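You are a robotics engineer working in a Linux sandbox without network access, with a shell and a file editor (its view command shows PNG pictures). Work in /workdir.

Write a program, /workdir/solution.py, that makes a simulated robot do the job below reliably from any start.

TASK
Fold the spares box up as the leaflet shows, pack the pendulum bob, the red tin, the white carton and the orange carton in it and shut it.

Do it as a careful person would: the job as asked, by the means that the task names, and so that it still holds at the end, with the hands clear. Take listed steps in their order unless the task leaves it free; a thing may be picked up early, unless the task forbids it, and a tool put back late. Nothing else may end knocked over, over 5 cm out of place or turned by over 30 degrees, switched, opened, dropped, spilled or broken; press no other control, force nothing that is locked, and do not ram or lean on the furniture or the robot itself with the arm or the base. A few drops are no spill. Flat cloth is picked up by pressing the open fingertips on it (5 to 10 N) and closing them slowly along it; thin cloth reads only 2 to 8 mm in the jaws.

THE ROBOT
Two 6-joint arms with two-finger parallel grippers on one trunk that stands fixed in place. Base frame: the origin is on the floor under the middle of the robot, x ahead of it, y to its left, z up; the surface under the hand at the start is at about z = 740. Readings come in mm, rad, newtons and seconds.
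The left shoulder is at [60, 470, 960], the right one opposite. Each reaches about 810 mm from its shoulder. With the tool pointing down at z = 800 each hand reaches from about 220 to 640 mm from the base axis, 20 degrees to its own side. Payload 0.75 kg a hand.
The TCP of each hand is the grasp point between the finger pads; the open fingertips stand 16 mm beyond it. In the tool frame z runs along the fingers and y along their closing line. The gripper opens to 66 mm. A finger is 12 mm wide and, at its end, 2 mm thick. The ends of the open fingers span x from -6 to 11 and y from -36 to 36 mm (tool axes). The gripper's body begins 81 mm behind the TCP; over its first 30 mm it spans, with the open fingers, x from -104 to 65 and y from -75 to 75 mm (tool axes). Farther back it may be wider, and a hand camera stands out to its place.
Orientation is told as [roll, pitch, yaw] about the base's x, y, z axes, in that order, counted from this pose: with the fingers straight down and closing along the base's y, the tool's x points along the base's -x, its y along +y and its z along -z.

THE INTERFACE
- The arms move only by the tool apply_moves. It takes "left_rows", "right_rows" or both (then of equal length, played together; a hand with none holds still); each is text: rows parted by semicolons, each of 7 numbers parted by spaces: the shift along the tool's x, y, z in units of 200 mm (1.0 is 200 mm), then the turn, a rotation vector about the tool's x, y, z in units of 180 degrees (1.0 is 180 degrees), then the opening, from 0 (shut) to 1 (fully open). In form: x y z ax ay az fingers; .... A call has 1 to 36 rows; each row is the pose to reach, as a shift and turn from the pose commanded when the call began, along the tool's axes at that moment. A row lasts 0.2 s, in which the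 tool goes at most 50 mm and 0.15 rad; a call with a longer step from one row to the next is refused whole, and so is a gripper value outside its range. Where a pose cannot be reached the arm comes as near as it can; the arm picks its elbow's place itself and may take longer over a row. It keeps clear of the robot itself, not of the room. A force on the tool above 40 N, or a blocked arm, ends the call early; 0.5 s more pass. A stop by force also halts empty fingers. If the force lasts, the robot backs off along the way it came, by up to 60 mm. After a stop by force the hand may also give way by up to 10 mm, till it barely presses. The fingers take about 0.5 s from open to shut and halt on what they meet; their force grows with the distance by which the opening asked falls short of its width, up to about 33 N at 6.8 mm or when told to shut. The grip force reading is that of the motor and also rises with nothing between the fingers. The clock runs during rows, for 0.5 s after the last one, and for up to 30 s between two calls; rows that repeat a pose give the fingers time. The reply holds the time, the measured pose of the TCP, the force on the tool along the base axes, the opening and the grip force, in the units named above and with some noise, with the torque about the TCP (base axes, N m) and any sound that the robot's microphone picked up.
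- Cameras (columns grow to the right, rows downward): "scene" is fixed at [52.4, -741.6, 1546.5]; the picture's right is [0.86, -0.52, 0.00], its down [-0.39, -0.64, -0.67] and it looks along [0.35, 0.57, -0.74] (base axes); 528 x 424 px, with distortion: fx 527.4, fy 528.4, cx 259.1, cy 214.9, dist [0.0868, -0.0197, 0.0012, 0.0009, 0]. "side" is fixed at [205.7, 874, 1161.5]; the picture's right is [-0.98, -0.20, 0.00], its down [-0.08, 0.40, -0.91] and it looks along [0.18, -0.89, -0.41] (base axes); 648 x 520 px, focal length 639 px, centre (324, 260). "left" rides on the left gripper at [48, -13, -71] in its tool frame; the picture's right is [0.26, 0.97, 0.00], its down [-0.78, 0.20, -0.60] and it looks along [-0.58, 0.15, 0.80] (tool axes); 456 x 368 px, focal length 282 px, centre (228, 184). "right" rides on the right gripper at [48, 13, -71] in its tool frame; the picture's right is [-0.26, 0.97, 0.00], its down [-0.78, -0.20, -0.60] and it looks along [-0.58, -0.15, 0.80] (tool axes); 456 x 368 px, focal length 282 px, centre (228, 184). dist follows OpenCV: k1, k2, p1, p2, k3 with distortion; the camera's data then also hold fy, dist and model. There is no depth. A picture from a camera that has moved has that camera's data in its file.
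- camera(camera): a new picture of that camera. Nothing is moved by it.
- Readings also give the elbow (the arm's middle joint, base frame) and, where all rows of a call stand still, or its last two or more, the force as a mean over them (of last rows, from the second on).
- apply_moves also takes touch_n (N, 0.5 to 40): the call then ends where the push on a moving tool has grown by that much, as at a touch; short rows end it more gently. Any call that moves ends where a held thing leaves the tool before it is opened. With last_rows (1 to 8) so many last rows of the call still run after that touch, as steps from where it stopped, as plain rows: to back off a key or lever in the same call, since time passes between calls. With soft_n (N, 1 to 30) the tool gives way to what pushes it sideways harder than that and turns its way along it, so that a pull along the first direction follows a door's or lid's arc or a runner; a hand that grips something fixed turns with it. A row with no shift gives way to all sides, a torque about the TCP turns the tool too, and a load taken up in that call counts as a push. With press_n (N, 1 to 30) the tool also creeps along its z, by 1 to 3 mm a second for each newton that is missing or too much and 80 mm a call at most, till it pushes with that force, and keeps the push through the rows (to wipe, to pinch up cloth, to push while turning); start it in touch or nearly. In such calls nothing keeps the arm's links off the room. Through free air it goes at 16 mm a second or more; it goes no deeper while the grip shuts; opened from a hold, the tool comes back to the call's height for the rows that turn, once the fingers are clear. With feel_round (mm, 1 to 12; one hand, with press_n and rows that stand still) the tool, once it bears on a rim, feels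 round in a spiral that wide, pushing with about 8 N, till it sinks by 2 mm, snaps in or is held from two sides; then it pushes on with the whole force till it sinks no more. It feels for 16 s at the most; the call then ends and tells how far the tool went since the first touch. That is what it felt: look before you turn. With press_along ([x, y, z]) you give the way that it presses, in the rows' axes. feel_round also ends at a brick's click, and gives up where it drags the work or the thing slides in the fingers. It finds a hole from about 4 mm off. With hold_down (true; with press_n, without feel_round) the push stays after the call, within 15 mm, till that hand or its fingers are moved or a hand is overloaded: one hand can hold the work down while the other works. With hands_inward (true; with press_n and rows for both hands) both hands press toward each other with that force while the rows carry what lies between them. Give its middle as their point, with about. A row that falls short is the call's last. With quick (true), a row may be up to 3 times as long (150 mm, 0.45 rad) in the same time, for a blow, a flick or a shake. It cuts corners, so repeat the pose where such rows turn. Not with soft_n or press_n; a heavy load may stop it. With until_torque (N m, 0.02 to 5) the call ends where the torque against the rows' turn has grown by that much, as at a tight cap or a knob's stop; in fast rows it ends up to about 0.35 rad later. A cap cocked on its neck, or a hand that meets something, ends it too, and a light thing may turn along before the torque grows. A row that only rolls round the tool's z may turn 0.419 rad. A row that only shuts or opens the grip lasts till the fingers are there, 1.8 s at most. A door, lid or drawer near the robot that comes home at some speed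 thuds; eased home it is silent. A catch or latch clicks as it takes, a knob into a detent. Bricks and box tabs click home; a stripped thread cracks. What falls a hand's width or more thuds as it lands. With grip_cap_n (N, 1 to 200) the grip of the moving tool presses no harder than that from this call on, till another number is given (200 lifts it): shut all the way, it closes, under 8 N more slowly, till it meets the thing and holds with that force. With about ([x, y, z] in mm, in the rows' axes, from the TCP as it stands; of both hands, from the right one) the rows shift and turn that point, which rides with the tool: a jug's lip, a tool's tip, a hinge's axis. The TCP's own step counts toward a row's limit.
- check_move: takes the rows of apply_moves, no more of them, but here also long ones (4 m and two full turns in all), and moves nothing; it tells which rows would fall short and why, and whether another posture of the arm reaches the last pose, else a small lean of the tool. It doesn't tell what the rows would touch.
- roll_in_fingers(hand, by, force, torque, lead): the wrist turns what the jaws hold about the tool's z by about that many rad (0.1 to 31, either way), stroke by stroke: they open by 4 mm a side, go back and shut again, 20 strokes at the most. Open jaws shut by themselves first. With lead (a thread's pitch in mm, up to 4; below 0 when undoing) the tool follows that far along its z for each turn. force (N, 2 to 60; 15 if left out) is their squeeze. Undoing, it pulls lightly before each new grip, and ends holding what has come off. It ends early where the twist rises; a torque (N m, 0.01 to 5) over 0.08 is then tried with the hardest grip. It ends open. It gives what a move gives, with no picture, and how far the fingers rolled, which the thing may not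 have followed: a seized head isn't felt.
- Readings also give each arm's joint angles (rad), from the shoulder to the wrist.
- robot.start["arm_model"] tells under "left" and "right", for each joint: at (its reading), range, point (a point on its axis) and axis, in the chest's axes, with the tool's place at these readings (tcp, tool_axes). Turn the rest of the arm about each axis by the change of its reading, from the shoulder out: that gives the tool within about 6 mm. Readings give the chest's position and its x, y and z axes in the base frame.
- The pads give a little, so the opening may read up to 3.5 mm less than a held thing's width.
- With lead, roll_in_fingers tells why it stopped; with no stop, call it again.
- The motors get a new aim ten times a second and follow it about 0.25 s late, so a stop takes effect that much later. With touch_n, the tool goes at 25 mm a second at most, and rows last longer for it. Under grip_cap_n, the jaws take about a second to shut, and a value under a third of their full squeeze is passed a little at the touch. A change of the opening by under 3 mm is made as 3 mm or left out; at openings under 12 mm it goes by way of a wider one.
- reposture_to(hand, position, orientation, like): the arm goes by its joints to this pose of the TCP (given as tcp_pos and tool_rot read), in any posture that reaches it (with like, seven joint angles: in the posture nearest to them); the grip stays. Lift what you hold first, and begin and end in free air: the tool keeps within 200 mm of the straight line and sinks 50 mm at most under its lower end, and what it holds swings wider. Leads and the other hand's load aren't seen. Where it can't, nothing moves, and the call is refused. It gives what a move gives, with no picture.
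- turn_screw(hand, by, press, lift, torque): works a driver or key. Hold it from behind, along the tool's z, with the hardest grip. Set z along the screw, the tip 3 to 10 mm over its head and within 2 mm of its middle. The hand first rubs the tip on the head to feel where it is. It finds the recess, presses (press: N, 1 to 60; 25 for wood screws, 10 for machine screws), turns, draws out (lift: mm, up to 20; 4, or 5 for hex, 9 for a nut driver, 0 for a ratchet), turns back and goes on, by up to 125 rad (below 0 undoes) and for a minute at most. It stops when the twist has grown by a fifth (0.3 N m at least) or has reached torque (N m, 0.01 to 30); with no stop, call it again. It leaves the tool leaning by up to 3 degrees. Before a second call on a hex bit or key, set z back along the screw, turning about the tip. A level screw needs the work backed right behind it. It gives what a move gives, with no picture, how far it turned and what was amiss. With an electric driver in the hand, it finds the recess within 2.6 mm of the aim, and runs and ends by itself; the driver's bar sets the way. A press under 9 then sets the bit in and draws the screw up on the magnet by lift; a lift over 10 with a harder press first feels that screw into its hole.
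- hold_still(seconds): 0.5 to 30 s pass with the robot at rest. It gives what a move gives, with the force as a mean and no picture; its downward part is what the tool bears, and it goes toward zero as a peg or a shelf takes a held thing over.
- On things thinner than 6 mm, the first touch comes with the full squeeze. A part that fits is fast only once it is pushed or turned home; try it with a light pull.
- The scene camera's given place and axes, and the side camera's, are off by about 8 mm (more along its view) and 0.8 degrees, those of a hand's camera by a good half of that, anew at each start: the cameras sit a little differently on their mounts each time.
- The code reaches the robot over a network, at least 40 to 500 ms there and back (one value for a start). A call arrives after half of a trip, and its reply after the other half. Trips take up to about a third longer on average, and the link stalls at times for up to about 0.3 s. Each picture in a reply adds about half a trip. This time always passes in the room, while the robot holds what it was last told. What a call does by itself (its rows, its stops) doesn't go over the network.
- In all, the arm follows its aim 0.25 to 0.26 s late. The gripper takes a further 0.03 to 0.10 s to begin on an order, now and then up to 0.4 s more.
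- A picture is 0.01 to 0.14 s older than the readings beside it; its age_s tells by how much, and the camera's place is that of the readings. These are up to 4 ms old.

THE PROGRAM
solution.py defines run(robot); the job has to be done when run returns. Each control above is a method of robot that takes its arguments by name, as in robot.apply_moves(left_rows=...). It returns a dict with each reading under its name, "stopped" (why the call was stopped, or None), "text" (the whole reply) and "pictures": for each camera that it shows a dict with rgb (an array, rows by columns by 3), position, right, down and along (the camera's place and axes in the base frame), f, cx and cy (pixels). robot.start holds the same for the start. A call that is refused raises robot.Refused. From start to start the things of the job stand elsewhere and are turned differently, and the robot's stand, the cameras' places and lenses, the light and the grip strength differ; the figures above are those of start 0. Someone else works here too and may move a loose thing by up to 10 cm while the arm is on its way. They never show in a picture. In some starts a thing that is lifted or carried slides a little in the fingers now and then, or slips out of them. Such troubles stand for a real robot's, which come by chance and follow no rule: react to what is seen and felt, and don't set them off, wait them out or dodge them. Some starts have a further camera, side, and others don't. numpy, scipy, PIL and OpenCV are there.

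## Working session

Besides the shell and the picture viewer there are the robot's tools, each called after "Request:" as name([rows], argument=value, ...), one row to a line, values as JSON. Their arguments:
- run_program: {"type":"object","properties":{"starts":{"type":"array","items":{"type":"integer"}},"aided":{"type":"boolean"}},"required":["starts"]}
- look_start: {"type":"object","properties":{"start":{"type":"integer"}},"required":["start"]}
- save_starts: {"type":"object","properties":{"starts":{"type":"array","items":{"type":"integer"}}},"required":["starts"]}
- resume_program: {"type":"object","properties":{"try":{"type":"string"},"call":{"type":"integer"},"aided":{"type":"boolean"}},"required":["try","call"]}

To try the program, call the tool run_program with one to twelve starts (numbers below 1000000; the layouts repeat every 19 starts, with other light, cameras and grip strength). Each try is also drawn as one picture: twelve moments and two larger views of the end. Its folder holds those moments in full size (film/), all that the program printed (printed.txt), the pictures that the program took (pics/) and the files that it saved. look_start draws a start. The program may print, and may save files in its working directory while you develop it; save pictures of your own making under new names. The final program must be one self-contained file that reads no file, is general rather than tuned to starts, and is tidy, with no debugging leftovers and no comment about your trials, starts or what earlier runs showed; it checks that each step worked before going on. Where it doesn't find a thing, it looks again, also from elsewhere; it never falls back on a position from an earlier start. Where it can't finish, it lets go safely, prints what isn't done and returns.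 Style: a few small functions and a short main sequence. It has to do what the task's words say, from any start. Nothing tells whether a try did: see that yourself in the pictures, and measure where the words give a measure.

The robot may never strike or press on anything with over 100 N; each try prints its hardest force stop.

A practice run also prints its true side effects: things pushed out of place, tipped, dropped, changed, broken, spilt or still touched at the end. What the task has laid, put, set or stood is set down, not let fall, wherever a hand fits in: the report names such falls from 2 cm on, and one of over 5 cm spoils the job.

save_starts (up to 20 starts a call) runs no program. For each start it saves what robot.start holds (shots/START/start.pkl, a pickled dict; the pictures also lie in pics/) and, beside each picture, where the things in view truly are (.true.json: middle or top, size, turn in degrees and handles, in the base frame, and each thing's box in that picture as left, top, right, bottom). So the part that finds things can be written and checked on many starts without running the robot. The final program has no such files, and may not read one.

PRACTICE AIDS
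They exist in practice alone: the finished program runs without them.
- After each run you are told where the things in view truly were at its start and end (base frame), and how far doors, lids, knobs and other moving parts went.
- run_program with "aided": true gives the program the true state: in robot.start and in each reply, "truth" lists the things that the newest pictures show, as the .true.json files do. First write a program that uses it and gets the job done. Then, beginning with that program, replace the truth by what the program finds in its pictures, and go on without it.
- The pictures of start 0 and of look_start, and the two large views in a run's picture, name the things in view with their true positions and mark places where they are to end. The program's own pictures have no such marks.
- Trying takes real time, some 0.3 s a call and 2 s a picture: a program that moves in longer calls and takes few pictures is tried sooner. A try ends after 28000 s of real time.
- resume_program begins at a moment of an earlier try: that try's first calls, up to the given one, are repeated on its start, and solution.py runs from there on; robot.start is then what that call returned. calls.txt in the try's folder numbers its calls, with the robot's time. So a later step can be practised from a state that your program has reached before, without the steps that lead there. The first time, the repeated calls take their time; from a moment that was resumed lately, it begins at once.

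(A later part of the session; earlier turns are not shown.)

```bash
cd /workdir; ls; wc -l *.py; cat core.py
```

```text
__pycache__
aid.py
boxfit.py
cal3.py
cal4.py
cal5.py
cal_fit.pkl
calan.py
calan2.py
colstat.py
core.py
dev.py
fold.py
fran.py
kan.py
last.sh
layouts.py
look.py
mont.py
off.py
old
pics
runs
shots
sight.py
solution.py
start0
t_cal.py
t_search.py
tips.py
v
viz.py
work.py
   86 aid.py
   80 boxfit.py
   42 cal3.py
   17 cal4.py
   69 cal5.py
   11 calan.py
   31 calan2.py
   19 colstat.py
  252 core.py
  113 dev.py
  129 fold.py
   21 fran.py
    6 kan.py
   26 layouts.py
   50 look.py
   16 mont.py
    8 off.py
  240 sight.py
   17 solution.py
   11 t_cal.py
   12 t_search.py
   21 tips.py
   26 viz.py
  172 work.py
 1475 total
import re
from collections import Counter, namedtuple

import numpy as np
import cv2
from scipy.spatial.transform import Rotation

DEG = np.pi / 180
X, Y, Z = np.eye(3)
TABLE = 740.0
JOINTS = [0, 1, 3, 4, 5, 6]
GAP = 66.0
TIP = np.array([2.7, 0.0, 16.0])
STIFFNESS = np.array([82, 295, 283, 46, 60, 15])
STAND = (195, 860)
HULL = np.array([(x, y, z) for y0, z, xs in ((36, 16, (-2, 8)), (75, -75, (-30, 35)), (25, -65, (65,)), (25, -90, (-104,)), (30, -200, (-30, 30)))
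                 for x in xs for y in (-y0, y0)], float)
Row = namedtuple("Row", "aim grip sense wanted load")
Spot = namedtuple("Spot", "T grip load", defaults=[np.zeros(6)])


def vec(*a):
    return np.array(a, float)


def unit(a):
    return a / np.linalg.norm(a)


def turn(axis, degrees):
    return cv2.Rodrigues(unit(vec(*axis)) * degrees * DEG)[0]


def rotvec(R):
    return Rotation.from_matrix(R).as_rotvec()


def frame(p=(0, 0, 0), R=np.eye(3)):
    T = np.eye(4)
    T[:3, :3], T[:3, 3] = R, p
    return T


def twist(x):
    return frame(x[:3], cv2.Rodrigues(vec(*x[3:6]))[0])


def untwist(T):
    return np.r_[T[:3, 3], rotvec(T[:3, :3])]


def camera_frame(picture):
    axes = np.column_stack([picture[name] for name in ("right", "down", "along")])
    return frame(picture["position"], Rotation.from_matrix(axes).as_matrix())


def inv(T):
    return frame(-T[:3, :3].T @ T[:3, 3], T[:3, :3].T)


def put(T, points):
    return np.asarray(points, float) @ T[:3, :3].T + T[:3, 3]


def about(point, R):
    return frame(point - R @ point, R)


def blend(A, B, t):
    R = A[:3, :3] @ cv2.Rodrigues(t * rotvec(A[:3, :3].T @ B[:3, :3]))[0]
    return frame(A[:3, 3] + t * (B[:3, 3] - A[:3, 3]), R)


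def clear_of_stand(T):
    points = put(T, HULL)
    return bool(np.all((points[:, 0] > STAND[0]) | (points[:, 2] > STAND[1])))


class Arm:
    """One arm: its kinematics, the errors of its readings, and moves that allow for joint friction."""

    def __init__(self, rig, side):
        model = rig.robot.start["arm_model"][side]
        chest = vec(*rig.robot.start["chest position"])
        self.rig, self.side = rig, side
        self.zero = vec(*model["at"])[JOINTS]
        self.limits = np.array(model["range"])[JOINTS]
        self.points = np.array(model["point"])[JOINTS] + chest
        self.axes = np.array([unit(vec(*a)) for a in np.array(model["axis"])[JOINTS]])
        self.home = frame(model["tcp"] + chest, Rotation.from_matrix(np.array(model["tool_axes"]).T).as_matrix())
        self.errors = np.zeros(17)
        self.mount = inv(self.forward(self.q)[0]) @ camera_frame(rig.robot.start["pictures"][side])
        self.aim, self.wanted, self.sense, self.load, self.grip = self.q, self.q, np.zeros(6), np.zeros(6), 1.0

    def read(self, key):
        return self.rig.last[f"{self.side}_{key}"]

    @property
    def q(self):
        return vec(*self.read("joint angles"))[JOINTS]

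    @property
    def pose(self):
        return self.truly(self.q)[0]

    def truly(self, q, errors=None):
        """Where the tool really is at readings q, and its Jacobian: the errors are joint offsets, then the shoulder's shift and tilt."""
        errors = self.errors if errors is None else errors
        T, J, _ = self.forward(q + errors[:6])
        return frame(self.points[1]) @ twist([*errors[6:11], 0]) @ frame(-self.points[1]) @ T, J

    def eye(self, q, errors=None):
        """Where the hand's camera really is at readings q: the last six errors are those of its mount."""
        errors = self.errors if errors is None else errors
        return self.truly(q, errors)[0] @ self.mount @ twist(errors[11:])

    def forward(self, q):
        T, points, axes = np.eye(4), np.zeros((6, 3)), np.zeros((6, 3))
        for j in range(6):
            points[j], axes[j] = put(T, self.points[j]), T[:3, :3] @ self.axes[j]
            T = T @ about(self.points[j], cv2.Rodrigues(self.axes[j] * (q[j] - self.zero[j]))[0])
        T = T @ self.home
        return T, np.vstack([np.cross(axes, T[:3, 3] - points).T, axes.T]), points

    def solve(self, goal, q):
        """Joint readings near q that put the tool truly at goal, and what is left over in mm."""
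        weight = vec(1, 1, 1, 150, 150, 150)
        for _ in range(40):
            T, J = self.truly(q)
            miss = weight * np.r_[goal[:3, 3] - T[:3, 3], rotvec(goal[:3, :3] @ T[:3, :3].T)]
            if np.linalg.norm(miss) < 0.05:
                break
            J = J * weight[:, None]
            dq = np.linalg.solve(J.T @ J + 20 * np.eye(6), J.T @ miss)
            q = np.clip(q + dq * min(1, 0.3 / np.abs(dq).max()), self.limits[:, 0] + 0.04, self.limits[:, 1] - 0.04)
        return q, np.linalg.norm(miss)

    def lag(self, q, sense, press=0):
        """By how much each joint trails its aim when it has last moved in the given sense; pressing down takes weight off the gears."""
        points = self.forward(q)[2]
        reach, borne = np.linalg.norm((points[4] - points[1])[:2]) / 500, max(0.2, abs(1 - press / 14))
        return sense * vec(3, 12 * reach * borne, 8.5 * borne, 4.5, 4.5, 4.5) / 1000 + vec(0, -2 * reach, 0, 0, -1, 0) / 1000

    def plan(self, way, step, spin):
        """Joint aims along straight lines through way, a list of Spots."""
        q, sense, load, aim, rows = self.wanted, self.sense, self.load, self.aim, []
        last = Spot(self.truly(q)[0], self.grip, load)
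        for goal in way:
            count = rows_between(last.T, goal.T, step, spin)
            count = max(count, int(np.ceil(np.linalg.norm((goal.load - last.load)[:3]) / 10)))
            for t in np.arange(1, count + 1) / count:
                new, miss = self.solve(blend(last.T, goal.T, t), q)
                if miss > 3:
                    raise Stuck(f"the {self.side} hand cannot reach {goal.T[:3, 3].round()}")
                sense, q = np.clip(sense + (new - q) / 0.001, -1, 1), new
                load = last.load + t * (goal.load - last.load)
                before, aim = aim, q + self.lag(q, sense, -load[2]) + self.truly(q)[1].T @ load / 1000 / STIFFNESS
                parts = rows_between(self.forward(before)[0], self.forward(aim)[0], 46, 8)
                for share in np.arange(1, parts + 1) / parts:
                    rows.append(Row(before + share * (aim - before), last.grip + t * (goal.grip - last.grip), sense, q, load))
            last = goal
        return rows

    def text(self, rows):
        back, lines = inv(self.forward(self.aim)[0]), []
        for row in rows:
            T = back @ self.forward(row.aim)[0]
            lines.append(" ".join(f"{x:.6f}" for x in [*T[:3, 3] / 200, *rotvec(T[:3, :3]) / np.pi, np.clip(row.grip, 0, 1)]))
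        return ";".join(lines)

    def move(self, *way, **options):
        return self.rig.move({self: way}, **options)

    def posture(self, T):
        """Joint readings that put the tool at T with the wrist well inside its range, or None."""
        heading = np.arctan2(*(T[:2, 3] - self.points[1, :2])[::-1]) * self.axes[0, 2]
        q = vec(heading, 0.5, 1.4, 0, 1.2, 0)
        tilt = self.truly(q)[0][:3, :3].T @ T[:3, :3]
        q[5] = np.arctan2(tilt[1, 0] - tilt[0, 1], tilt[0, 0] + tilt[1, 1]) * np.sign(self.axes[5] @ self.home[:3, 2])
        q, miss = self.solve(T, q)
        return q if miss < 1 and q[4] > 0.3 and abs(q[5]) < 2.9 and clear_of_stand(T) else None

    def reaches(self, *way):
        return all(self.posture(spot.T) is not None for spot in way)

    def travel(self, *way, **options):
        """Move through free air, turning the wrist the way that its joints allow, and come to rest there."""
        q, grip, legs = self.wanted, self.grip, []
        for spot in way:
            goal = self.posture(spot.T)
            if goal is None:
                raise Stuck(f"the {self.side} hand cannot reach {spot.T[:3, 3].round()}")
            start, count = self.truly(q)[0][:3, 3], int(abs(goal - q).max() / 0.6) + 1
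            for t in np.arange(1, count + 1) / count:
                R = self.truly(q + t * (goal - q))[0][:3, :3]
                legs.append(Spot(frame(start + t * (spot.T[:3, 3] - start), R), grip + t * (spot.grip - grip)))
            q, grip = goal, spot.grip
        return self.move(*legs, legs[-1], step=40, spin=7.5, free=True, **options)


def rows_between(A, B, step, spin):
    shift, angle = np.linalg.norm(B[:3, 3] - A[:3, 3]), np.linalg.norm(rotvec(A[:3, :3].T @ B[:3, :3]))
    return int(max(shift / step, angle / (spin * DEG))) + 1


class Stuck(Exception):
    """The job cannot go on."""


class Rig:
    """The robot with its two arms and its newest readings."""

    def __init__(self, robot):
        self.robot, self.last = robot, robot.start
        self.left, self.right = Arm(self, "left"), Arm(self, "right")

    def move(self, ways, step=30, spin=6, free=False, **options):
        plans = {arm: arm.plan(way, step, spin) for arm, way in ways.items()}
        done, length = 0, max(map(len, plans.values()))
        while done < length:
            part = {arm: [rows[min(k, len(rows) - 1)] for k in range(done, min(length, done + 36))] for arm, rows in plans.items()}
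            self.last = self.robot.apply_moves(**{f"{arm.side}_rows": arm.text(rows) for arm, rows in part.items()}, **options)
            stopped, count = self.last["stopped"], min(36, length - done)
            slipped = re.search(r"row (\d+).*held thing", stopped or "")
            if slipped:
                print("SLIP", stopped)
                stopped, count = None, int(slipped[1])
            done += count
            for arm, rows in part.items():
                arm.aim, arm.grip, arm.sense, arm.wanted, arm.load = rows[count - 1]
                if stopped or free and done == length:
                    arm.aim, arm.wanted, arm.load = arm.q + arm.lag(arm.q, arm.sense) * (not stopped), arm.q, np.zeros(6)
            if stopped:
                return False
        return True


def hand(tip, R, grip, finger=0, push=np.zeros(3)):
    """The Spot that puts a fingertip at tip, pushing with a force: finger is +1 or -1 along the tool's y, or 0 for their middle."""
    lever = R @ (TIP + Y * finger * (grip * GAP / 2 + 0.8))
    return Spot(frame(tip - lever, R), grip, np.r_[push, np.cross(lever, push)])


def tip_of(T, grip, finger=0):
    return put(T, TIP + Y * finger * (grip * GAP / 2 + 0.8))


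def aimed(closing, pointing=-Z):
    """The tool's axes for fingers that point as given and close as nearly as can be along closing."""
    z = unit(pointing)
    y = unit(closing - (closing @ z) * z)
    return np.column_stack([np.cross(y, z), y, z])
```

```bash
cd /workdir; cat work.py; cat aid.py; cat solution.py
```

```text
from look import *

LIFTS = {"left side": (86.5, -30, 49.5), "right side": (-86.5, -30, 49.5), "left lid wing": (82, -235, 42),
         "right lid wing": (-82, -235, 42), "lid flap": (0, -299.7, 41.3)}
WIDEST = GAP + 1.6
note = lambda *a, **k: None


def lean(toward, degrees):
    """The way that fingers point when they lean by so much from straight down, their tips toward a direction."""
    return unit(toward) * np.sin(degrees * DEG) - Z * np.cos(degrees * DEG)


def cos_sin(degrees):
    return np.cos(degrees * DEG), np.sin(degrees * DEG)


class Straddle:
    """A hand astride a crease: the heel finger pins the flat card inside it, the other one works the panel outside."""

    def __init__(self, arm, box, name):
        *place, self.length = LIFTS[name]
        out = np.cross(Z, PANELS[name].axis)
        self.arm, self.name, self.out = arm, name, box.along(*out)
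        self.H = box.T @ frame((*place, 0), np.column_stack([out, np.cross(Z, out), Z]))
        twists = {}
        for self.heel in (1, -1):
            postures = [arm.posture(self.spot(10, tilt, 60).T) for tilt in (-4, 45)]
            twists[self.heel] = max(9 if q is None else abs(q[5]) for q in postures)
        self.heel = min(twists, key=twists.get)

    def axes(self, tilt):
        return aimed(-self.heel * self.out, lean(self.out, tilt))

    def spot(self, inside, tilt, width, squeeze=0, height=CARD, press=0, pull=0):
        push = -Z * press * np.interp(tilt, (20, 45), (1, 0.7)) - self.out * pull
        spot = hand(put(self.H, (-inside, 0, height)), self.axes(tilt), max(width - 1.6, 0) / GAP, self.heel, push)
        return spot._replace(grip=max(spot.grip - squeeze / GAP, 0))

    def edge(self, inside, angle):
        """How far the panel's edge is from the heel, and at what tilt."""
        c, s = cos_sin(angle)
        x, z = inside + self.length * c + 1.5 * s, self.length * s - 1.5 * c - 1.5
        return np.hypot(x, z), np.arctan2(z, x) / DEG

    def set_down(self, inside, tilt, width):
        self.arm.travel(self.spot(inside, tilt, width, height=75))
        return self.arm.move(*[self.spot(inside, tilt, width, 0, *down) for down in ((12, 0), (CARD, 0), (CARD, 14))], step=14)

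    def let_go(self, inside, tilt):
        width, grip = self.arm.read("grip_width") + 1.6, self.arm.grip
        up = self.spot(inside + 4, tilt, WIDEST, height=9)
        self.arm.move(self.spot(inside, tilt, width)._replace(grip=grip), self.spot(inside, tilt, width, height=6)._replace(grip=grip),
                      up, up, step=8)
        note(self, "open")
        self.arm.move(up._replace(T=frame(Z * 55) @ up.T @ frame(-Z * 25)), free=True)


def pinch_up(fingers, pull=2, last=7):
    """Pinch a flat panel between its edge and the heel, and roll the hand over the heel."""
    arm, length = fingers.arm, fingers.length
    first = min(WIDEST - length - 4, 16)
    fingers.set_down(first, -4, first + length + 4)
    note(fingers, "press")
    arm.move(*[fingers.spot(first + (last - first) * t, -4 + 1.5 * t, length + (first + 4) * (1 - t) + last * t, 4 * t, press=18, pull=pull * t)
               for t in np.linspace(0.2, 1, 5)])
    note(fingers, "pinch")
    for angle in (5, 11, 18, 26, 35, 45):
        tighter = arm.read("grasp_force") < 11.5 and arm.read("grip_width") + 1.6 > length + 1
        width, tilt = fingers.edge(last, angle)
        arm.move(fingers.spot(last, tilt, width, press=18, pull=pull)._replace(grip=arm.grip - tighter * 3.1 / GAP))
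        note(fingers, angle)
        if arm.read("grasp_force") < 2:
            break
    fingers.let_go(last, tilt)


def bend_on(fingers, angle, goal):
    """Bend on a panel that already stands up: the fingers carry its edge till it is steep enough to slide, and then shut on it."""
    arm, length = fingers.arm, fingers.length
    inside = min(WIDEST - 6 - length * np.cos(angle * DEG), length + 7)
    inside = inside if inside > length + 3 else min(inside, length - 10)
    fingers.set_down(inside, -2, min(WIDEST, inside + length * np.cos(angle * DEG) + 12))
    note(fingers, "press")
    overlap, way, tilt = length * np.sin(angle * DEG) - 1, [], -2
    for bend in np.arange(angle, goal + 1, 5):
        (reach, rise), (c, s) = fingers.edge(inside, bend), cos_sin(bend)
        sliding = bend - tilt > 35
        if sliding:
            lever = np.interp(bend, (50, 110), (0, 24))
            tilt = min(45, max(tilt if bend < 110 else 0, np.arctan2(lever * s - 1.5 * c - 1.5, inside + lever * c + 1.5 * s) / DEG))
        else:
            tilt = rise - np.arcsin(min(overlap / reach, 1)) / DEG
        width = reach * np.cos((rise - tilt) * DEG)
        if tilt > 47 or width < 1:
            break
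        if bend > 90 + tilt:
            width = (inside * s + 1.5 + 1.5 * c) / np.sin((bend - tilt) * DEG) if bend < 165 else inside + 24 * c
        way.append(fingers.spot(inside, tilt, width, 1 if sliding else 4, press=17, pull=3))
    arm.move(way[0], way[0], step=1.5)
    note(fingers, "pinch")
    for k in range(1, len(way), 7):
        arm.move(*way[k:k + 7], spin=7.5)
        note(fingers, k)
    fingers.let_go(inside, min(tilt, 45))


class Pin:
    """A hand that pins the base with its fingertips, leaning back out of the other one's way."""

    def __init__(self, arm, box, place, back, slant, press=16):
        back = box.along(*back, 0)
        R = aimed(np.cross(Z, back), lean(-back, slant))
        self.arm, self.at, self.press = arm, box.at(*place, 0), press
        self.R = min((R, R @ turn(Z, 180)), key=lambda axes: -axes[2, 0])
        self.height = CARD + 5 * np.sin(slant * DEG)
        arm.travel(self.lifted(95))
        arm.move(self.lifted(10), self.lifted(0), self.against(np.zeros(3)), step=20)

    def lifted(self, height):
        return hand(self.at + Z * (self.height + height), self.R, 0.3)

    def against(self, force):
        """The Spot that takes most of a force which the other hand puts on the blank."""
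        return hand(self.at + Z * self.height, self.R, 0.3, 0, -0.7 * force * (1, 1, 0) - Z * self.press)

    def bear(self, arm, way, **options):
        """Let the other arm work along a way, and push back meanwhile."""
        return arm.rig.move({arm: way, self.arm: [self.against(spot.load[:3]) for spot in way]}, **options)

    def leave(self):
        self.arm.move(self.lifted(0), self.lifted(15), self.lifted(110), step=20, free=True)


def sweep(fingers, pin, angle, goal):
    """Push a raised panel over with the outer finger while the other hand holds the blank."""
    arm, length = fingers.arm, fingers.length

    def spot(bend, clear=0, lift=0, push=1):
        c, s = cos_sin(bend)
        lever = np.interp(bend, (angle, 100), (length, length - 12))
        x, z = (length if bend < 90 else lever) * c + 1.5 * s, max(length * s - 13, 2) if bend < 90 else lever * s + 1.5 - 1.5 * c
        force = push * fingers.H[:3, :3] @ vec(-6.5 * (s if bend > 90 else 1), 0, 6.5 * min(c, 0))
        return hand(put(fingers.H, (x + clear, 0, z + lift)), fingers.axes(0), 0.5, -fingers.heel, force)
    arm.travel(spot(angle, 7, 80, 0))
    arm.move(spot(angle, 7, 0, 0), spot(angle, 0, 0, 0), step=14)
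    way = [spot(bend) for bend in np.linspace(angle, goal, 21)]
    for k in range(0, 21, 7):
        pin.bear(arm, way[k:k + 7])
        note(fingers, k)
    pin.bear(arm, [spot(bend, push=0) for bend in np.linspace(goal, 60, 8)])
    arm.move(spot(60, 5, 60, 0), free=True)


def fold_ear(arm, pin, box, name, goal, pointing=-Z, radius=44, give=12):
    """Swing an ear round with the shut fingers, well past its place."""
    side, (u, v) = PANELS[name].parent, np.sign(PANELS[name].outline[0])
    R = aimed(np.cross(Z, pointing - Z * pointing[2] + 0.01 * (box.T[:3, 3] - arm.points[1]) * (1, 1, 0)), pointing)

    def spot(bend, clear=0, lift=0, push=0):
        T = Box(box.T, {side: box.angles[side] - give * np.interp(bend, (100, 160), (0, 1)), name: bend}).frames()[name]
        top = put(T, (132 * u, (83.3 + radius) * v, 1.5 - 10 - clear))
        return hand(top + pointing * 18 + Z * lift, R, 0, 0, T[:3, 2] * push)
    start = box.angles[name]
    arm.travel(spot(start, 12, 60))
    arm.move(spot(start, 12), spot(start), step=20)
    way = [spot(bend, push=1.5) for bend in np.linspace(start, goal, 21)]
    for k in range(0, 21, 7):
        pin.bear(arm, way[k:k + 7])
        note(name, k)
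    pin.bear(arm, [spot(bend) for bend in np.linspace(goal, 110, 5)])
    arm.move(spot(100, 0, 30), spot(100, 0, 70), free=True)
# development helpers: truth logging, saving and restoring the program's state
import sys, pickle, glob, os
from look import *
np.set_printoptions(precision=1,suppress=True,linewidth=220)
SHORT={'front wall':'F','wall top':'T','inner wall':'I','right side':'RS','left side':'LS','right front ear':'RF','left front ear':'LF','right back ear':'RB','left back ear':'LB','back wall':'B','lid':'LID','left lid wing':'LW','right lid wing':'RW','lid flap':'FL'}
START=int(os.getcwd().split('start')[-1]) if 'start' in os.getcwd() else 14
class Spy:
    def __init__(s,robot):
        s._r=robot; s.start=robot.start; s.Refused=robot.Refused; s.T={}; s.n=0; s.fresh=set(); s.note(robot.start)
    def note(s,r):
        s.fresh=set()
        for t in r.get('truth',[]) or []: s.T[t['name']]=t; s.fresh.add(t['name'])
    def __getattr__(s,k):
        f=getattr(s._r,k)
        def g(**kw):
            r=f(**kw); s.n+=1; s.note(r); return r
        return g
    def box(s):
        b=s.T['spares box']; return frame([*b['centre'][:2],740],turn(Z,b['yaw']+180))
    def angles(s): return {k:s.T['spares box '+k]['now'] for k,v in SHORT.items() if 'spares box '+k in s.T}
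    def ang(s):
        if 'spares box' not in s.T: return ''
        b=s.T['spares box']
        o='box %d %d %.0f%s |'%(*b['centre'][:2],(b['yaw']+360)%360-180,' t%s z%d'%(b['tilt'],b['centre'][2]) if b['tilt'] else '')
        for k,v in SHORT.items():
            n='spares box '+k
            if n in s.T and (abs(s.T[n]['now'])>1): o+=' %s%s%.1f'%(v,'=' if n in s.fresh else '~',s.T[n]['now'])
        return o
def lean(direction,deg):
    """pointing vector that leans deg from straight down, the tip toward direction"""
    return -Z*np.cos(deg*DEG)+unit(direction)*np.sin(deg*DEG)
def guard(f):
    def run(robot):
        import traceback
        sys.stdout=open('log.txt','w',buffering=1)
        try: f(Spy(robot))
        except Exception: print(traceback.format_exc()[-1200:],flush=True)
    return run
class Dev:
    """state for experiments; saved at checkpoints so that resume_program can pick it up"""
    def __init__(d,s,resume=None,cal='/workdir/runs/025_start%d/cal.pkl'):
        d.s=s; d.rig=Rig(s) if not resume else None
        if resume:
            tr,n=resume; S=pickle.load(open(f'/workdir/runs/{tr}/state_{n}.pkl','rb'))
            now=s.start; s.start=S['start']; d.rig=Rig(s); d.eyes=Eyes(d.rig); d.rig.last=now if 'left_tcp_pos' in now else S['last']; s.n=n; s.T={**S['T'],**s.T}
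            for a in (d.rig.left,d.rig.right): a.__dict__.update(S[a.side])
            d.box=Box(S['box'],S['angles']); d.G=S['G']
        else:
            D=pickle.load(open(cal%START,'rb')); d.eyes=Eyes(d.rig)
            for a in (d.rig.left,d.rig.right): a.errors=D['errors'][a.side]
            d.box=Box(D['box']); d.G=D['box']@inv(D['true'])
        d.L,d.R=d.rig.left,d.rig.right
    def save(d,tag=''):
        S=dict(start=d.s.start,last=d.rig.last,T=d.s.T,box=d.box.T,angles=d.box.angles,G=d.G)
        for a in (d.L,d.R): S[a.side]={k:getattr(a,k) for k in ('errors','aim','wanted','sense','load','grip')}
        pickle.dump(S,open(f'state_{d.s.n}.pkl','wb')); print('== saved',d.s.n,tag)
    def go(d,arm,*way,f=0,tag='',cam=None,**kw):
        ok=arm.move(*way,**kw); d.show(arm,way[-1],f,tag,cam); return ok
    def show(d,arm,want,f=0,tag='',cam=None):
        s=d.s; r=d.rig.last
        for c in (cam or '').split(): s.camera(camera=c)
        Bi=inv(d.box.T); t=put(Bi,tip_of(arm.pose,arm.read('grip_width')/66,f))
        extra=' '.join(str(r[k]) for k in r if 'sound' in k or 'heard' in k)
        dr=Bi[:3,:3]@rotvec(arm.pose[:3,:3]@want.T[:3,:3].T)/DEG; dp=Bi[:3,:3]@(arm.pose[:3,3]-want.T[:3,3])
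        print('%3d %s %-6s'%(s.n,arm.side[0],tag),t,'dp',dp,'dr',dr,'F',(Bi[:3,:3]@vec(*arm.read('wrist_force'))).round().astype(int),'g',arm.read('grip_width'),arm.read('grasp_force'),(r['stopped'] or '')[:70],extra,s.ang(),flush=True)
    def track(d,arm=None,target=(0,-20,0),yaws=(-35,35),pitch=20,quiet=False):
        """vision for the pose, truth for the creases"""
        arm=arm or d.R; T=d.G@d.s.box(); t=put(T,target)
        V=[d.eyes.look(arm,t,turn(Z,bearing(arm,t)+y)@turn(Y,pitch)@aimed(Y),330) for y in yaws]
        T=d.G@d.s.box(); A=d.s.angles()
        fit=fit_box([v for v in V if v],Box(T,A),loose={k:3 for k in A if abs(A[k])>1},reaches=(8,5,3))
        d.box=Box(level(fit.box.T),A)
        if not quiet: print('%3d track'%d.s.n,untwist(inv(T)@fit.box.T)*vec(1,1,1,57,57,57),sum(fit.matched.values()),{SHORT[k]:round(float(fit.box.angles[k]-A[k]),1) for k in A if abs(A[k])>1},d.s.ang())
        return V
def hook(d):
    import work
    d.cam='side'
    def note(f,tag,cam=True):
        s=d.s
        if isinstance(f,str):
            s.camera(camera=d.cam); r=d.rig.last; print(s.n,SHORT.get(f,f),tag,*[(d.box.T[:3,:3].T@vec(*a.read('wrist_force'))).round().astype(int) for a in (d.L,d.R)],'gL',d.L.read('grip_width'),d.L.read('grasp_force'),s.ang(),(r['stopped'] or '')[:60],r.get('sound') or ''); return
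        arm=f.arm
        if cam: s.camera(camera=arm.side)
        Bi=inv(f.H); A,B=[put(Bi,tip_of(arm.pose,arm.read('grip_width')/66,k)) for k in (f.heel,-f.heel)]
        print(s.n,SHORT[f.name],tag,'A',A[[0,2]],'B',B[[0,2]],'phi %.1f'%s.angles()[f.name],'g %.1f/%.1f N %.1f'%(arm.grip*66,arm.read('grip_width'),arm.read('grasp_force')),(Bi[:3,:3]@vec(*arm.read('wrist_force'))).round().astype(int),s.ang()[4:15],(d.rig.last['stopped'] or '')[:70])
    work.note=note
import sys; sys.path.insert(0,'/workdir')
from aid import *
from work import *
@guard
def run(s):
    d=Dev(s,('039_start14',106)); R,L=d.R,d.L; hook(d)
    L.move(Spot(frame(Z*60)@L.pose,L.grip),free=True)
    pin=Pin(L,d.box,(0,60),(0,1),40); d.track(target=(0,-70,0))
    for name in ('left side','right side'):
      for k in range(4):
        a=d.box.angles[name]; f=Straddle(R,d.box,name)
        if a>71: break
        pinch_up(f) if a<13 else sweep(f,pin,a,141)
        d.track(target=(0,-70,0))
    d.save()
    for name in ('left back ear','right back ear'):
        fold_ear(R,pin,d.box,name,170); d.track(target=(0,-70,0)); d.save()
```

```bash
cd /workdir; cat sight.py; cat look.py
```

```text
from core import *
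from scipy.optimize import least_squares

CARD = 3.0
MAT, NEUTRAL, BROWN = -0.5, 0.0, 0.39
SIDE = [(86.5, -83.3), (136, -83.3), (136, 83.3), (86.5, 83.3)]
EAR = [(88.5, 83.3), (134.3, 83.3), (134.3, 122), (124.5, 142), (88.5, 142)]
WING = [(82, -293), (124, -278), (124, -190), (116, -172), (107, -159), (95, -148.5), (82, -143)]


def mirrored(outline, u=-1, v=1):
    return [(a * u, b * v) for a, b in outline]


def whole(half):
    return half + mirrored(half)[::-1]


Panel = namedtuple("Panel", "parent crease axis outline")
PANELS = {
    "base": Panel(None, (0, 0), X, whole([(86.5, -86.5), (86.5, 86.5)])),
    "left side": Panel("base", (86.5, 0), -Y, SIDE),
    "right side": Panel("base", (-86.5, 0), Y, mirrored(SIDE)),
    "left front ear": Panel("left side", (0, 83.3), X, EAR),
    "right front ear": Panel("right side", (0, 83.3), X, mirrored(EAR)),
    "left back ear": Panel("left side", (0, -83.3), -X, mirrored(EAR, 1, -0.995)),
    "right back ear": Panel("right side", (0, -83.3), -X, mirrored(EAR, -1, -0.995)),
    "front wall": Panel("base", (0, 86.5), X, whole([(86, 86.5), (86, 135.5)])),
    "wall top": Panel("front wall", (0, 135.5), X, whole([(83.5, 135.5), (83.5, 142.3)])),
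    "inner wall": Panel("wall top", (0, 142.3), X, whole([(83.5, 142.3), (80.5, 189.5), (64, 189.5), (62, 193), (33, 193), (31, 189.5)])),
    "back wall": Panel("base", (0, -86.5), -X, whole([(85, -135.7), (85, -86.5)])),
    "lid": Panel("back wall", (0, -135.7), -X, whole([(82.5, -299.7), (82.5, -135.7)])),
    "left lid wing": Panel("lid", (82, 0), -Y, WING),
    "right lid wing": Panel("lid", (-82, 0), Y, mirrored(WING)),
    "lid flap": Panel("lid", (0, -299.7), -X, whole([(66, -341), (78, -299.7)])),
}
CREASES = list(PANELS)[1:]


class Box:
    """The spares box: where its base lies, and how many degrees each crease is folded."""

    def __init__(self, T, angles=()):
        self.T, self.angles = T, {**dict.fromkeys(CREASES, 0.0), **dict(angles)}

    def frames(self):
        found = {"base": self.T}
        for name in CREASES:
            panel = PANELS[name]
            found[name] = found[panel.parent] @ about(vec(*panel.crease, CARD / 2), turn(panel.axis, self.angles[name]))
        return found

    def at(self, *point):
        return put(self.T, point)

    def along(self, *direction):
        return self.T[:3, :3] @ vec(*direction)


def rim(outline, step=4):
    """Points round an outline, and the way it runs at each."""
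    corners = np.array([(*corner, 0) for corner in outline], float)
    points, ways = [], []
    for a, b in zip(corners, np.roll(corners, -1, 0)):
        count = int(np.linalg.norm(b - a) / step) + 1
        points += [a + (b - a) * t for t in (np.arange(count) + 0.5) / count]
        ways += [unit(b - a)] * count
    return np.array(points), np.array(ways)


RIMS = {name: rim(panel.outline) for name, panel in PANELS.items()}


def cast_of(rgb):
    """The gains that take a camera's colour cast out, judged by the blue mat."""
    logs = np.log(cv2.GaussianBlur(rgb.astype(np.float32), (0, 0), 1.5) + 4)
    red, green = logs[..., 0] - logs[..., 2], logs[..., 1] - logs[..., 2]
    blue = (red < -0.08) & (green < 0) & (rgb.max(2) > 60)
    blue &= abs(red - np.median(red[blue])) < 0.12
    return np.exp(vec(MAT - np.median(red[blue]), 0.7 * MAT - np.median(green[blue]), 0)).astype(np.float32)


class View:
    """A picture, and the place it was taken from."""

    def __init__(self, picture, gains, arm=None):
        self.picture, self.arm, self.q = picture, arm, arm.q if arm else None
        self.T = arm.eye(self.q) if arm else camera_frame(picture)
        self.rgb = cv2.GaussianBlur(picture["rgb"].astype(np.float32), (0, 0), 0.7) * gains
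        self.warmth = np.log((self.rgb[..., 0] + 4) / (self.rgb[..., 2] + 4)) * (self.rgb.max(2) > 25)

    def project(self, points):
        """Pixels of points; not a number for those far out of view."""
        local = put(inv(self.T), points)
        x, y = np.moveaxis(local[..., :2] / np.where(local[..., 2:] > 15, local[..., 2:], np.nan), -1, 0)
        k1, k2, p1, p2, k3 = self.picture.get("dist", np.zeros(5))
        r = np.where(x * x + y * y < (1.5 if k1 else 30), x * x + y * y, np.nan)
        bulge = 1 + r * (k1 + r * (k2 + r * k3))
        x, y = x * bulge + 2 * p1 * x * y + p2 * (r + 2 * x * x), y * bulge + 2 * p2 * x * y + p1 * (r + 2 * y * y)
        c = self.picture
        return np.stack([x * c["f"] + c["cx"], y * c.get("fy", c["f"]) + c["cy"]], -1)


def sample(image, pixels):
    at = np.nan_to_num(pixels - 0.5, nan=-9).astype(np.float32)
    return cv2.remap(image, at[..., 0], at[..., 1], cv2.INTER_LINEAR, borderValue=(np.nan,) * 3)


def grid(low, high, step, z):
    x, y = np.meshgrid(np.arange(low[0], high[0], step), np.arange(low[1], high[1], step))
    return np.stack([x, y, np.full_like(x, z)], -1).astype(float)


def search_box(views, angles=(), step=4.0):
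    """Lay the outline of what is still flat over the pictures of the table at every turn; give the best place and its score."""
    table = grid((-150, -1050), (1000, 550), step, TABLE + CARD)
    warmth = [np.nan_to_num(sample(view.warmth, view.project(table))) for view in views]
    seen = sum((abs(w - BROWN) < 0.17).astype(np.float32) - (w < MAT / 2) for w in warmth)
    best, half = (-np.inf, None), int(370 / step)
    for yaw in np.arange(-75, 76, 3):
        shape = np.zeros((2 * half + 1,) * 2, np.uint8)
        for panel in PANELS.values():
            cv2.fillPoly(shape, [np.int32(np.round(np.array(panel.outline) @ turn(Z, yaw)[:2, :2].T / step + half))], 1)
        shape = 2.0 * shape - cv2.dilate(shape, np.ones((13, 13)))
        _, score, _, (column, row) = cv2.minMaxLoc(cv2.filter2D(seen, -1, shape.astype(np.float32), borderType=cv2.BORDER_CONSTANT))
        best = max(best, (score * step**2, frame(table[row, column] - CARD * Z, turn(Z, yaw))), key=lambda pair: pair[0])
    return Box(best[1], angles), best[0]


def silhouette(view, box):
    """Points of the box that should stand out against the background: their panels, places and outward ways in the picture."""
    covered, found = np.zeros(view.warmth.shape, np.float32), []
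    for name, T in box.frames().items():
        points, ways = RIMS[name]
        lower = 1.8 if T[2, 2] > 0.99 else 0.5
        faces = put(T, [points + lower * Z, points + CARD * Z])
        pixels = view.project(faces)
        run = view.project(faces[0] + ways @ T[:3, :3].T) - pixels[0]
        length = np.linalg.norm(run, axis=1)
        good = np.isfinite(pixels.sum((0, 2)) + length)
        if good.any():
            cv2.fillConvexPoly(covered, cv2.convexHull(np.int32((pixels[:, good].reshape(-1, 2) - 0.5) * 8)), 1, shift=3)
        good &= length > 0.25
        for sign in (1, -1):
            out = sign * run[good, ::-1] * (1, -1) / length[good, None]
            upper = ((pixels[1] - pixels[0])[good] * out).sum(1) > 0
            found.append((np.full(len(out), name), np.where(upper[:, None], faces[1, good], faces[0, good]), out))
    names, points, out = map(np.concatenate, zip(*found))
    if not len(names):
        return names, points, out
    free = (sample(covered, view.project(points)[:, None] + vec(2, 4, 6)[:, None] * out[:, None]) < 0.5).all(1)
    return names[free], points[free], out[free]


def edge_offsets(view, pixels, out, reach):
    """How far out from each pixel the card gives way to the mat; not a number where it doesn't."""
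    steps = np.arange(-reach - 3, reach + 3.1, 0.5)
    line = pixels[:, None] + steps[:, None] * out[:, None]
    warmth, excess = np.nan_to_num(sample(view.warmth, line)), sample(view.rgb[..., 0] - view.rgb[..., 2], line)
    crossing = (warmth[:, :-12] > 0.15) & (warmth[:, 12:] < -0.2)
    score = crossing * (warmth[:, 5:-7] - warmth[:, 7:-5]) * np.exp(-0.5 * (steps[6:-6] / reach) ** 2)
    first = score.argmax(1)
    window = np.take_along_axis(excess, first[:, None] + np.arange(13), 1)
    card, mat = window[:, 1:3].mean(1, keepdims=True), window[:, -3:-1].mean(1, keepdims=True)
    offsets = steps[first + 2] - 0.25 + 0.5 * np.clip((window[:, 2:11] - mat) / (card - mat + 1e-6), 0, 1).sum(1)
    return np.where(score.max(1) > 0.04, offsets, np.nan)


def edge_equations(view, box, reach):
    """The measured offsets of the silhouette, and how they depend on the box's pose and creases."""
    names, points, out = silhouette(view, box)
    if not len(names):
        return np.zeros((0, 6 + len(CREASES))), np.zeros(0), names
    pixels, frames = view.project(points), box.frames()
    slope = np.stack([((view.project(points + 0.1 * axis) - pixels) * out).sum(1) * 10 for axis in np.eye(3)], 1)
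    local = slope @ box.T[:3, :3]
    J = np.hstack([local, np.cross(put(inv(box.T), points), local), np.zeros((len(points), len(CREASES)))])
    for name in set(names):
        mine = names == name
        while name != "base":
            panel, T = PANELS[name], frames[name]
            lever = points[mine] - put(T, (*panel.crease, CARD / 2))
            J[mine, 6 + CREASES.index(name)] = (np.cross(T[:3, :3] @ panel.axis, lever) * slope[mine]).sum(1)
            name = panel.parent
    return np.nan_to_num(J), edge_offsets(view, pixels, out, reach), names


Fit = namedtuple("Fit", "box spread matched")
FREE = vec(40, 40, 40, 0.1, 0.1, 0.1)
ON_TABLE = vec(15, 15, 0.7, 0.003, 0.003, 0.08)


def fit_box(views, box, doubt=ON_TABLE, loose=(), reaches=(20, 14, 9, 6, 4, 3)):
    """Fit the box to its outline in the views; loose names the creases in doubt, with degrees."""
    prior = np.r_[doubt, [dict(loose).get(name, 0.01) * DEG for name in CREASES]] ** -2.0
    x, fitted = np.zeros(len(prior)), box
    for reach in reaches:
        J, offsets, names = map(np.concatenate, zip(*[edge_equations(view, fitted, reach) for view in views]))
        r, step, blur = np.nan_to_num(offsets), np.zeros(len(x)), max(0.6, reach / 5)
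        for widen in (4, 2, 1, 1, 1):
            weight = np.isfinite(offsets) / (1 + ((r - J @ step) / (blur * widen)) ** 2) / (3 * blur) ** 2
            H = J.T @ (J * weight[:, None]) + np.diag(prior)
            step = np.linalg.solve(H, J.T @ (weight * r) - prior * x)
        x += step
        fitted = Box(box.T @ twist(x), {name: box.angles[name] + x[6 + k] / DEG for k, name in enumerate(CREASES)})
    return Fit(fitted, np.linalg.inv(H), Counter(names[abs(offsets - J @ step) < 1.2]))


ARM_DOUBT = np.r_[vec(2, 0.5, 0.5, 3, 3, 3) * DEG, 8, 8, 4, vec(0.4, 0.4) * DEG, 4, 4, 4, vec(0.4, 0.4, 0.4) * DEG]


def calibrate(sightings):
    """Find each arm's errors from sightings of the flat blank, in groups between which it has been moved; give its last place."""
    arms = list(dict.fromkeys(view.arm for group in sightings for view, _ in group))
    floor = np.diag(vec(0.6, 0.6, 0.6, 0.002, 0.002, 0.002) ** 2)
    terms = [(k, view, inv(fit.box.T) @ view.T, np.linalg.cholesky(np.linalg.inv(fit.spread[:6, :6] + floor)).T)
             for k, group in enumerate(sightings) for view, fit in group]
    starts = [level(group[-1][1].box.T) for group in sightings]

    def unpack(x):
        errors, shifts = np.split(x, [17 * len(arms)])
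        places = [T @ twist([100 * a, 100 * b, 0, 0, 0, c]) for T, (a, b, c) in zip(starts, shifts.reshape(-1, 3))]
        return dict(zip(arms, errors.reshape(-1, 17) * ARM_DOUBT)), places

    def misses(x):
        errors, places = unpack(x)
        return np.concatenate([x] + [weight @ untwist(seen @ inv(view.arm.eye(view.q, errors[view.arm])) @ places[k])
                                     for k, view, seen, weight in terms])

    x = np.r_[np.concatenate([arm.errors / ARM_DOUBT for arm in arms]), np.zeros(3 * len(starts))]
    best = least_squares(misses, x, loss="soft_l1", f_scale=2, max_nfev=20)
    errors, places = unpack(best.x)
    for arm in arms:
        arm.errors = errors[arm]
    return Box(places[-1]), np.sqrt(np.mean(best.fun[len(x):].reshape(-1, 6) ** 2, 1))


def level(T):
    """The same place, laid flat on the table."""
    return frame((*T[:2, 3], TABLE), turn(Z, np.arctan2(T[1, 0], T[0, 0]) / DEG))
from sight import *

REST = {"left": vec(340, 260, 930), "right": vec(340, -400, 930)}
SURVEY = [(-70, 10, -20), (-60, -10, 25), (-25, 30, 0), (-10, -15, -30), (10, -15, 30), (25, 30, 0), (60, -10, -25), (70, 10, 20)]


class Eyes:
    """The cameras, each with its colour cast taken out."""

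    def __init__(self, rig):
        self.rig = rig
        self.gains = {name: cast_of(picture["rgb"]) for name, picture in rig.robot.start["pictures"].items()}

    def view(self, name):
        arm = getattr(self.rig, name, None)
        return View(self.rig.robot.camera(camera=name)["pictures"][name], self.gains[name], arm)

    def look(self, arm, target, R, distance=310):
        """A view of target with the tool turned to R, from as near to that distance as the arm can get."""
        wish = target - R @ (arm.mount[:3, 2] * distance + arm.mount[:3, 3])
        wish = np.clip(wish, (280, -999, TABLE + 130), (470, 999, 999))
        for retreat in np.arange(0, 0.8, 0.08):
            spot = Spot(frame(wish + retreat * (REST[arm.side] - wish), R), arm.grip)
            if arm.reaches(spot):
                arm.travel(spot)
                return self.view(arm.side)
        return None


def bearing(arm, point):
    return np.arctan2(*(point - arm.points[1])[1::-1]) / DEG


def survey(eyes, arm, box):
    """Sightings of the flat blank from many turns of the wrist."""
    target, found = box.at(0, 20 if arm.side == "left" else -40, 0), []
    for yaw, pitch, roll in SURVEY:
        R = turn(Z, bearing(arm, target) + yaw) @ turn(Y, pitch) @ turn(X, roll) @ aimed(Y)
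        view = eyes.look(arm, target, R)
        if view:
            fit = fit_box([view], search_box([view])[0], FREE)
            print(arm.side, yaw, pitch, roll, view.T[:3, 3].round(), view.q.round(1), sum(fit.matched.values()), (untwist(inv(box.T) @ fit.box.T) * vec(1, 1, 1, 57, 57, 57)).round(1))
            if sum(fit.matched.values()) > 100:
                found.append((view, fit))
    rest(arm)
    return found


def rest(arm):
    arm.travel(Spot(frame(REST[arm.side], aimed(Y)), arm.grip))
```

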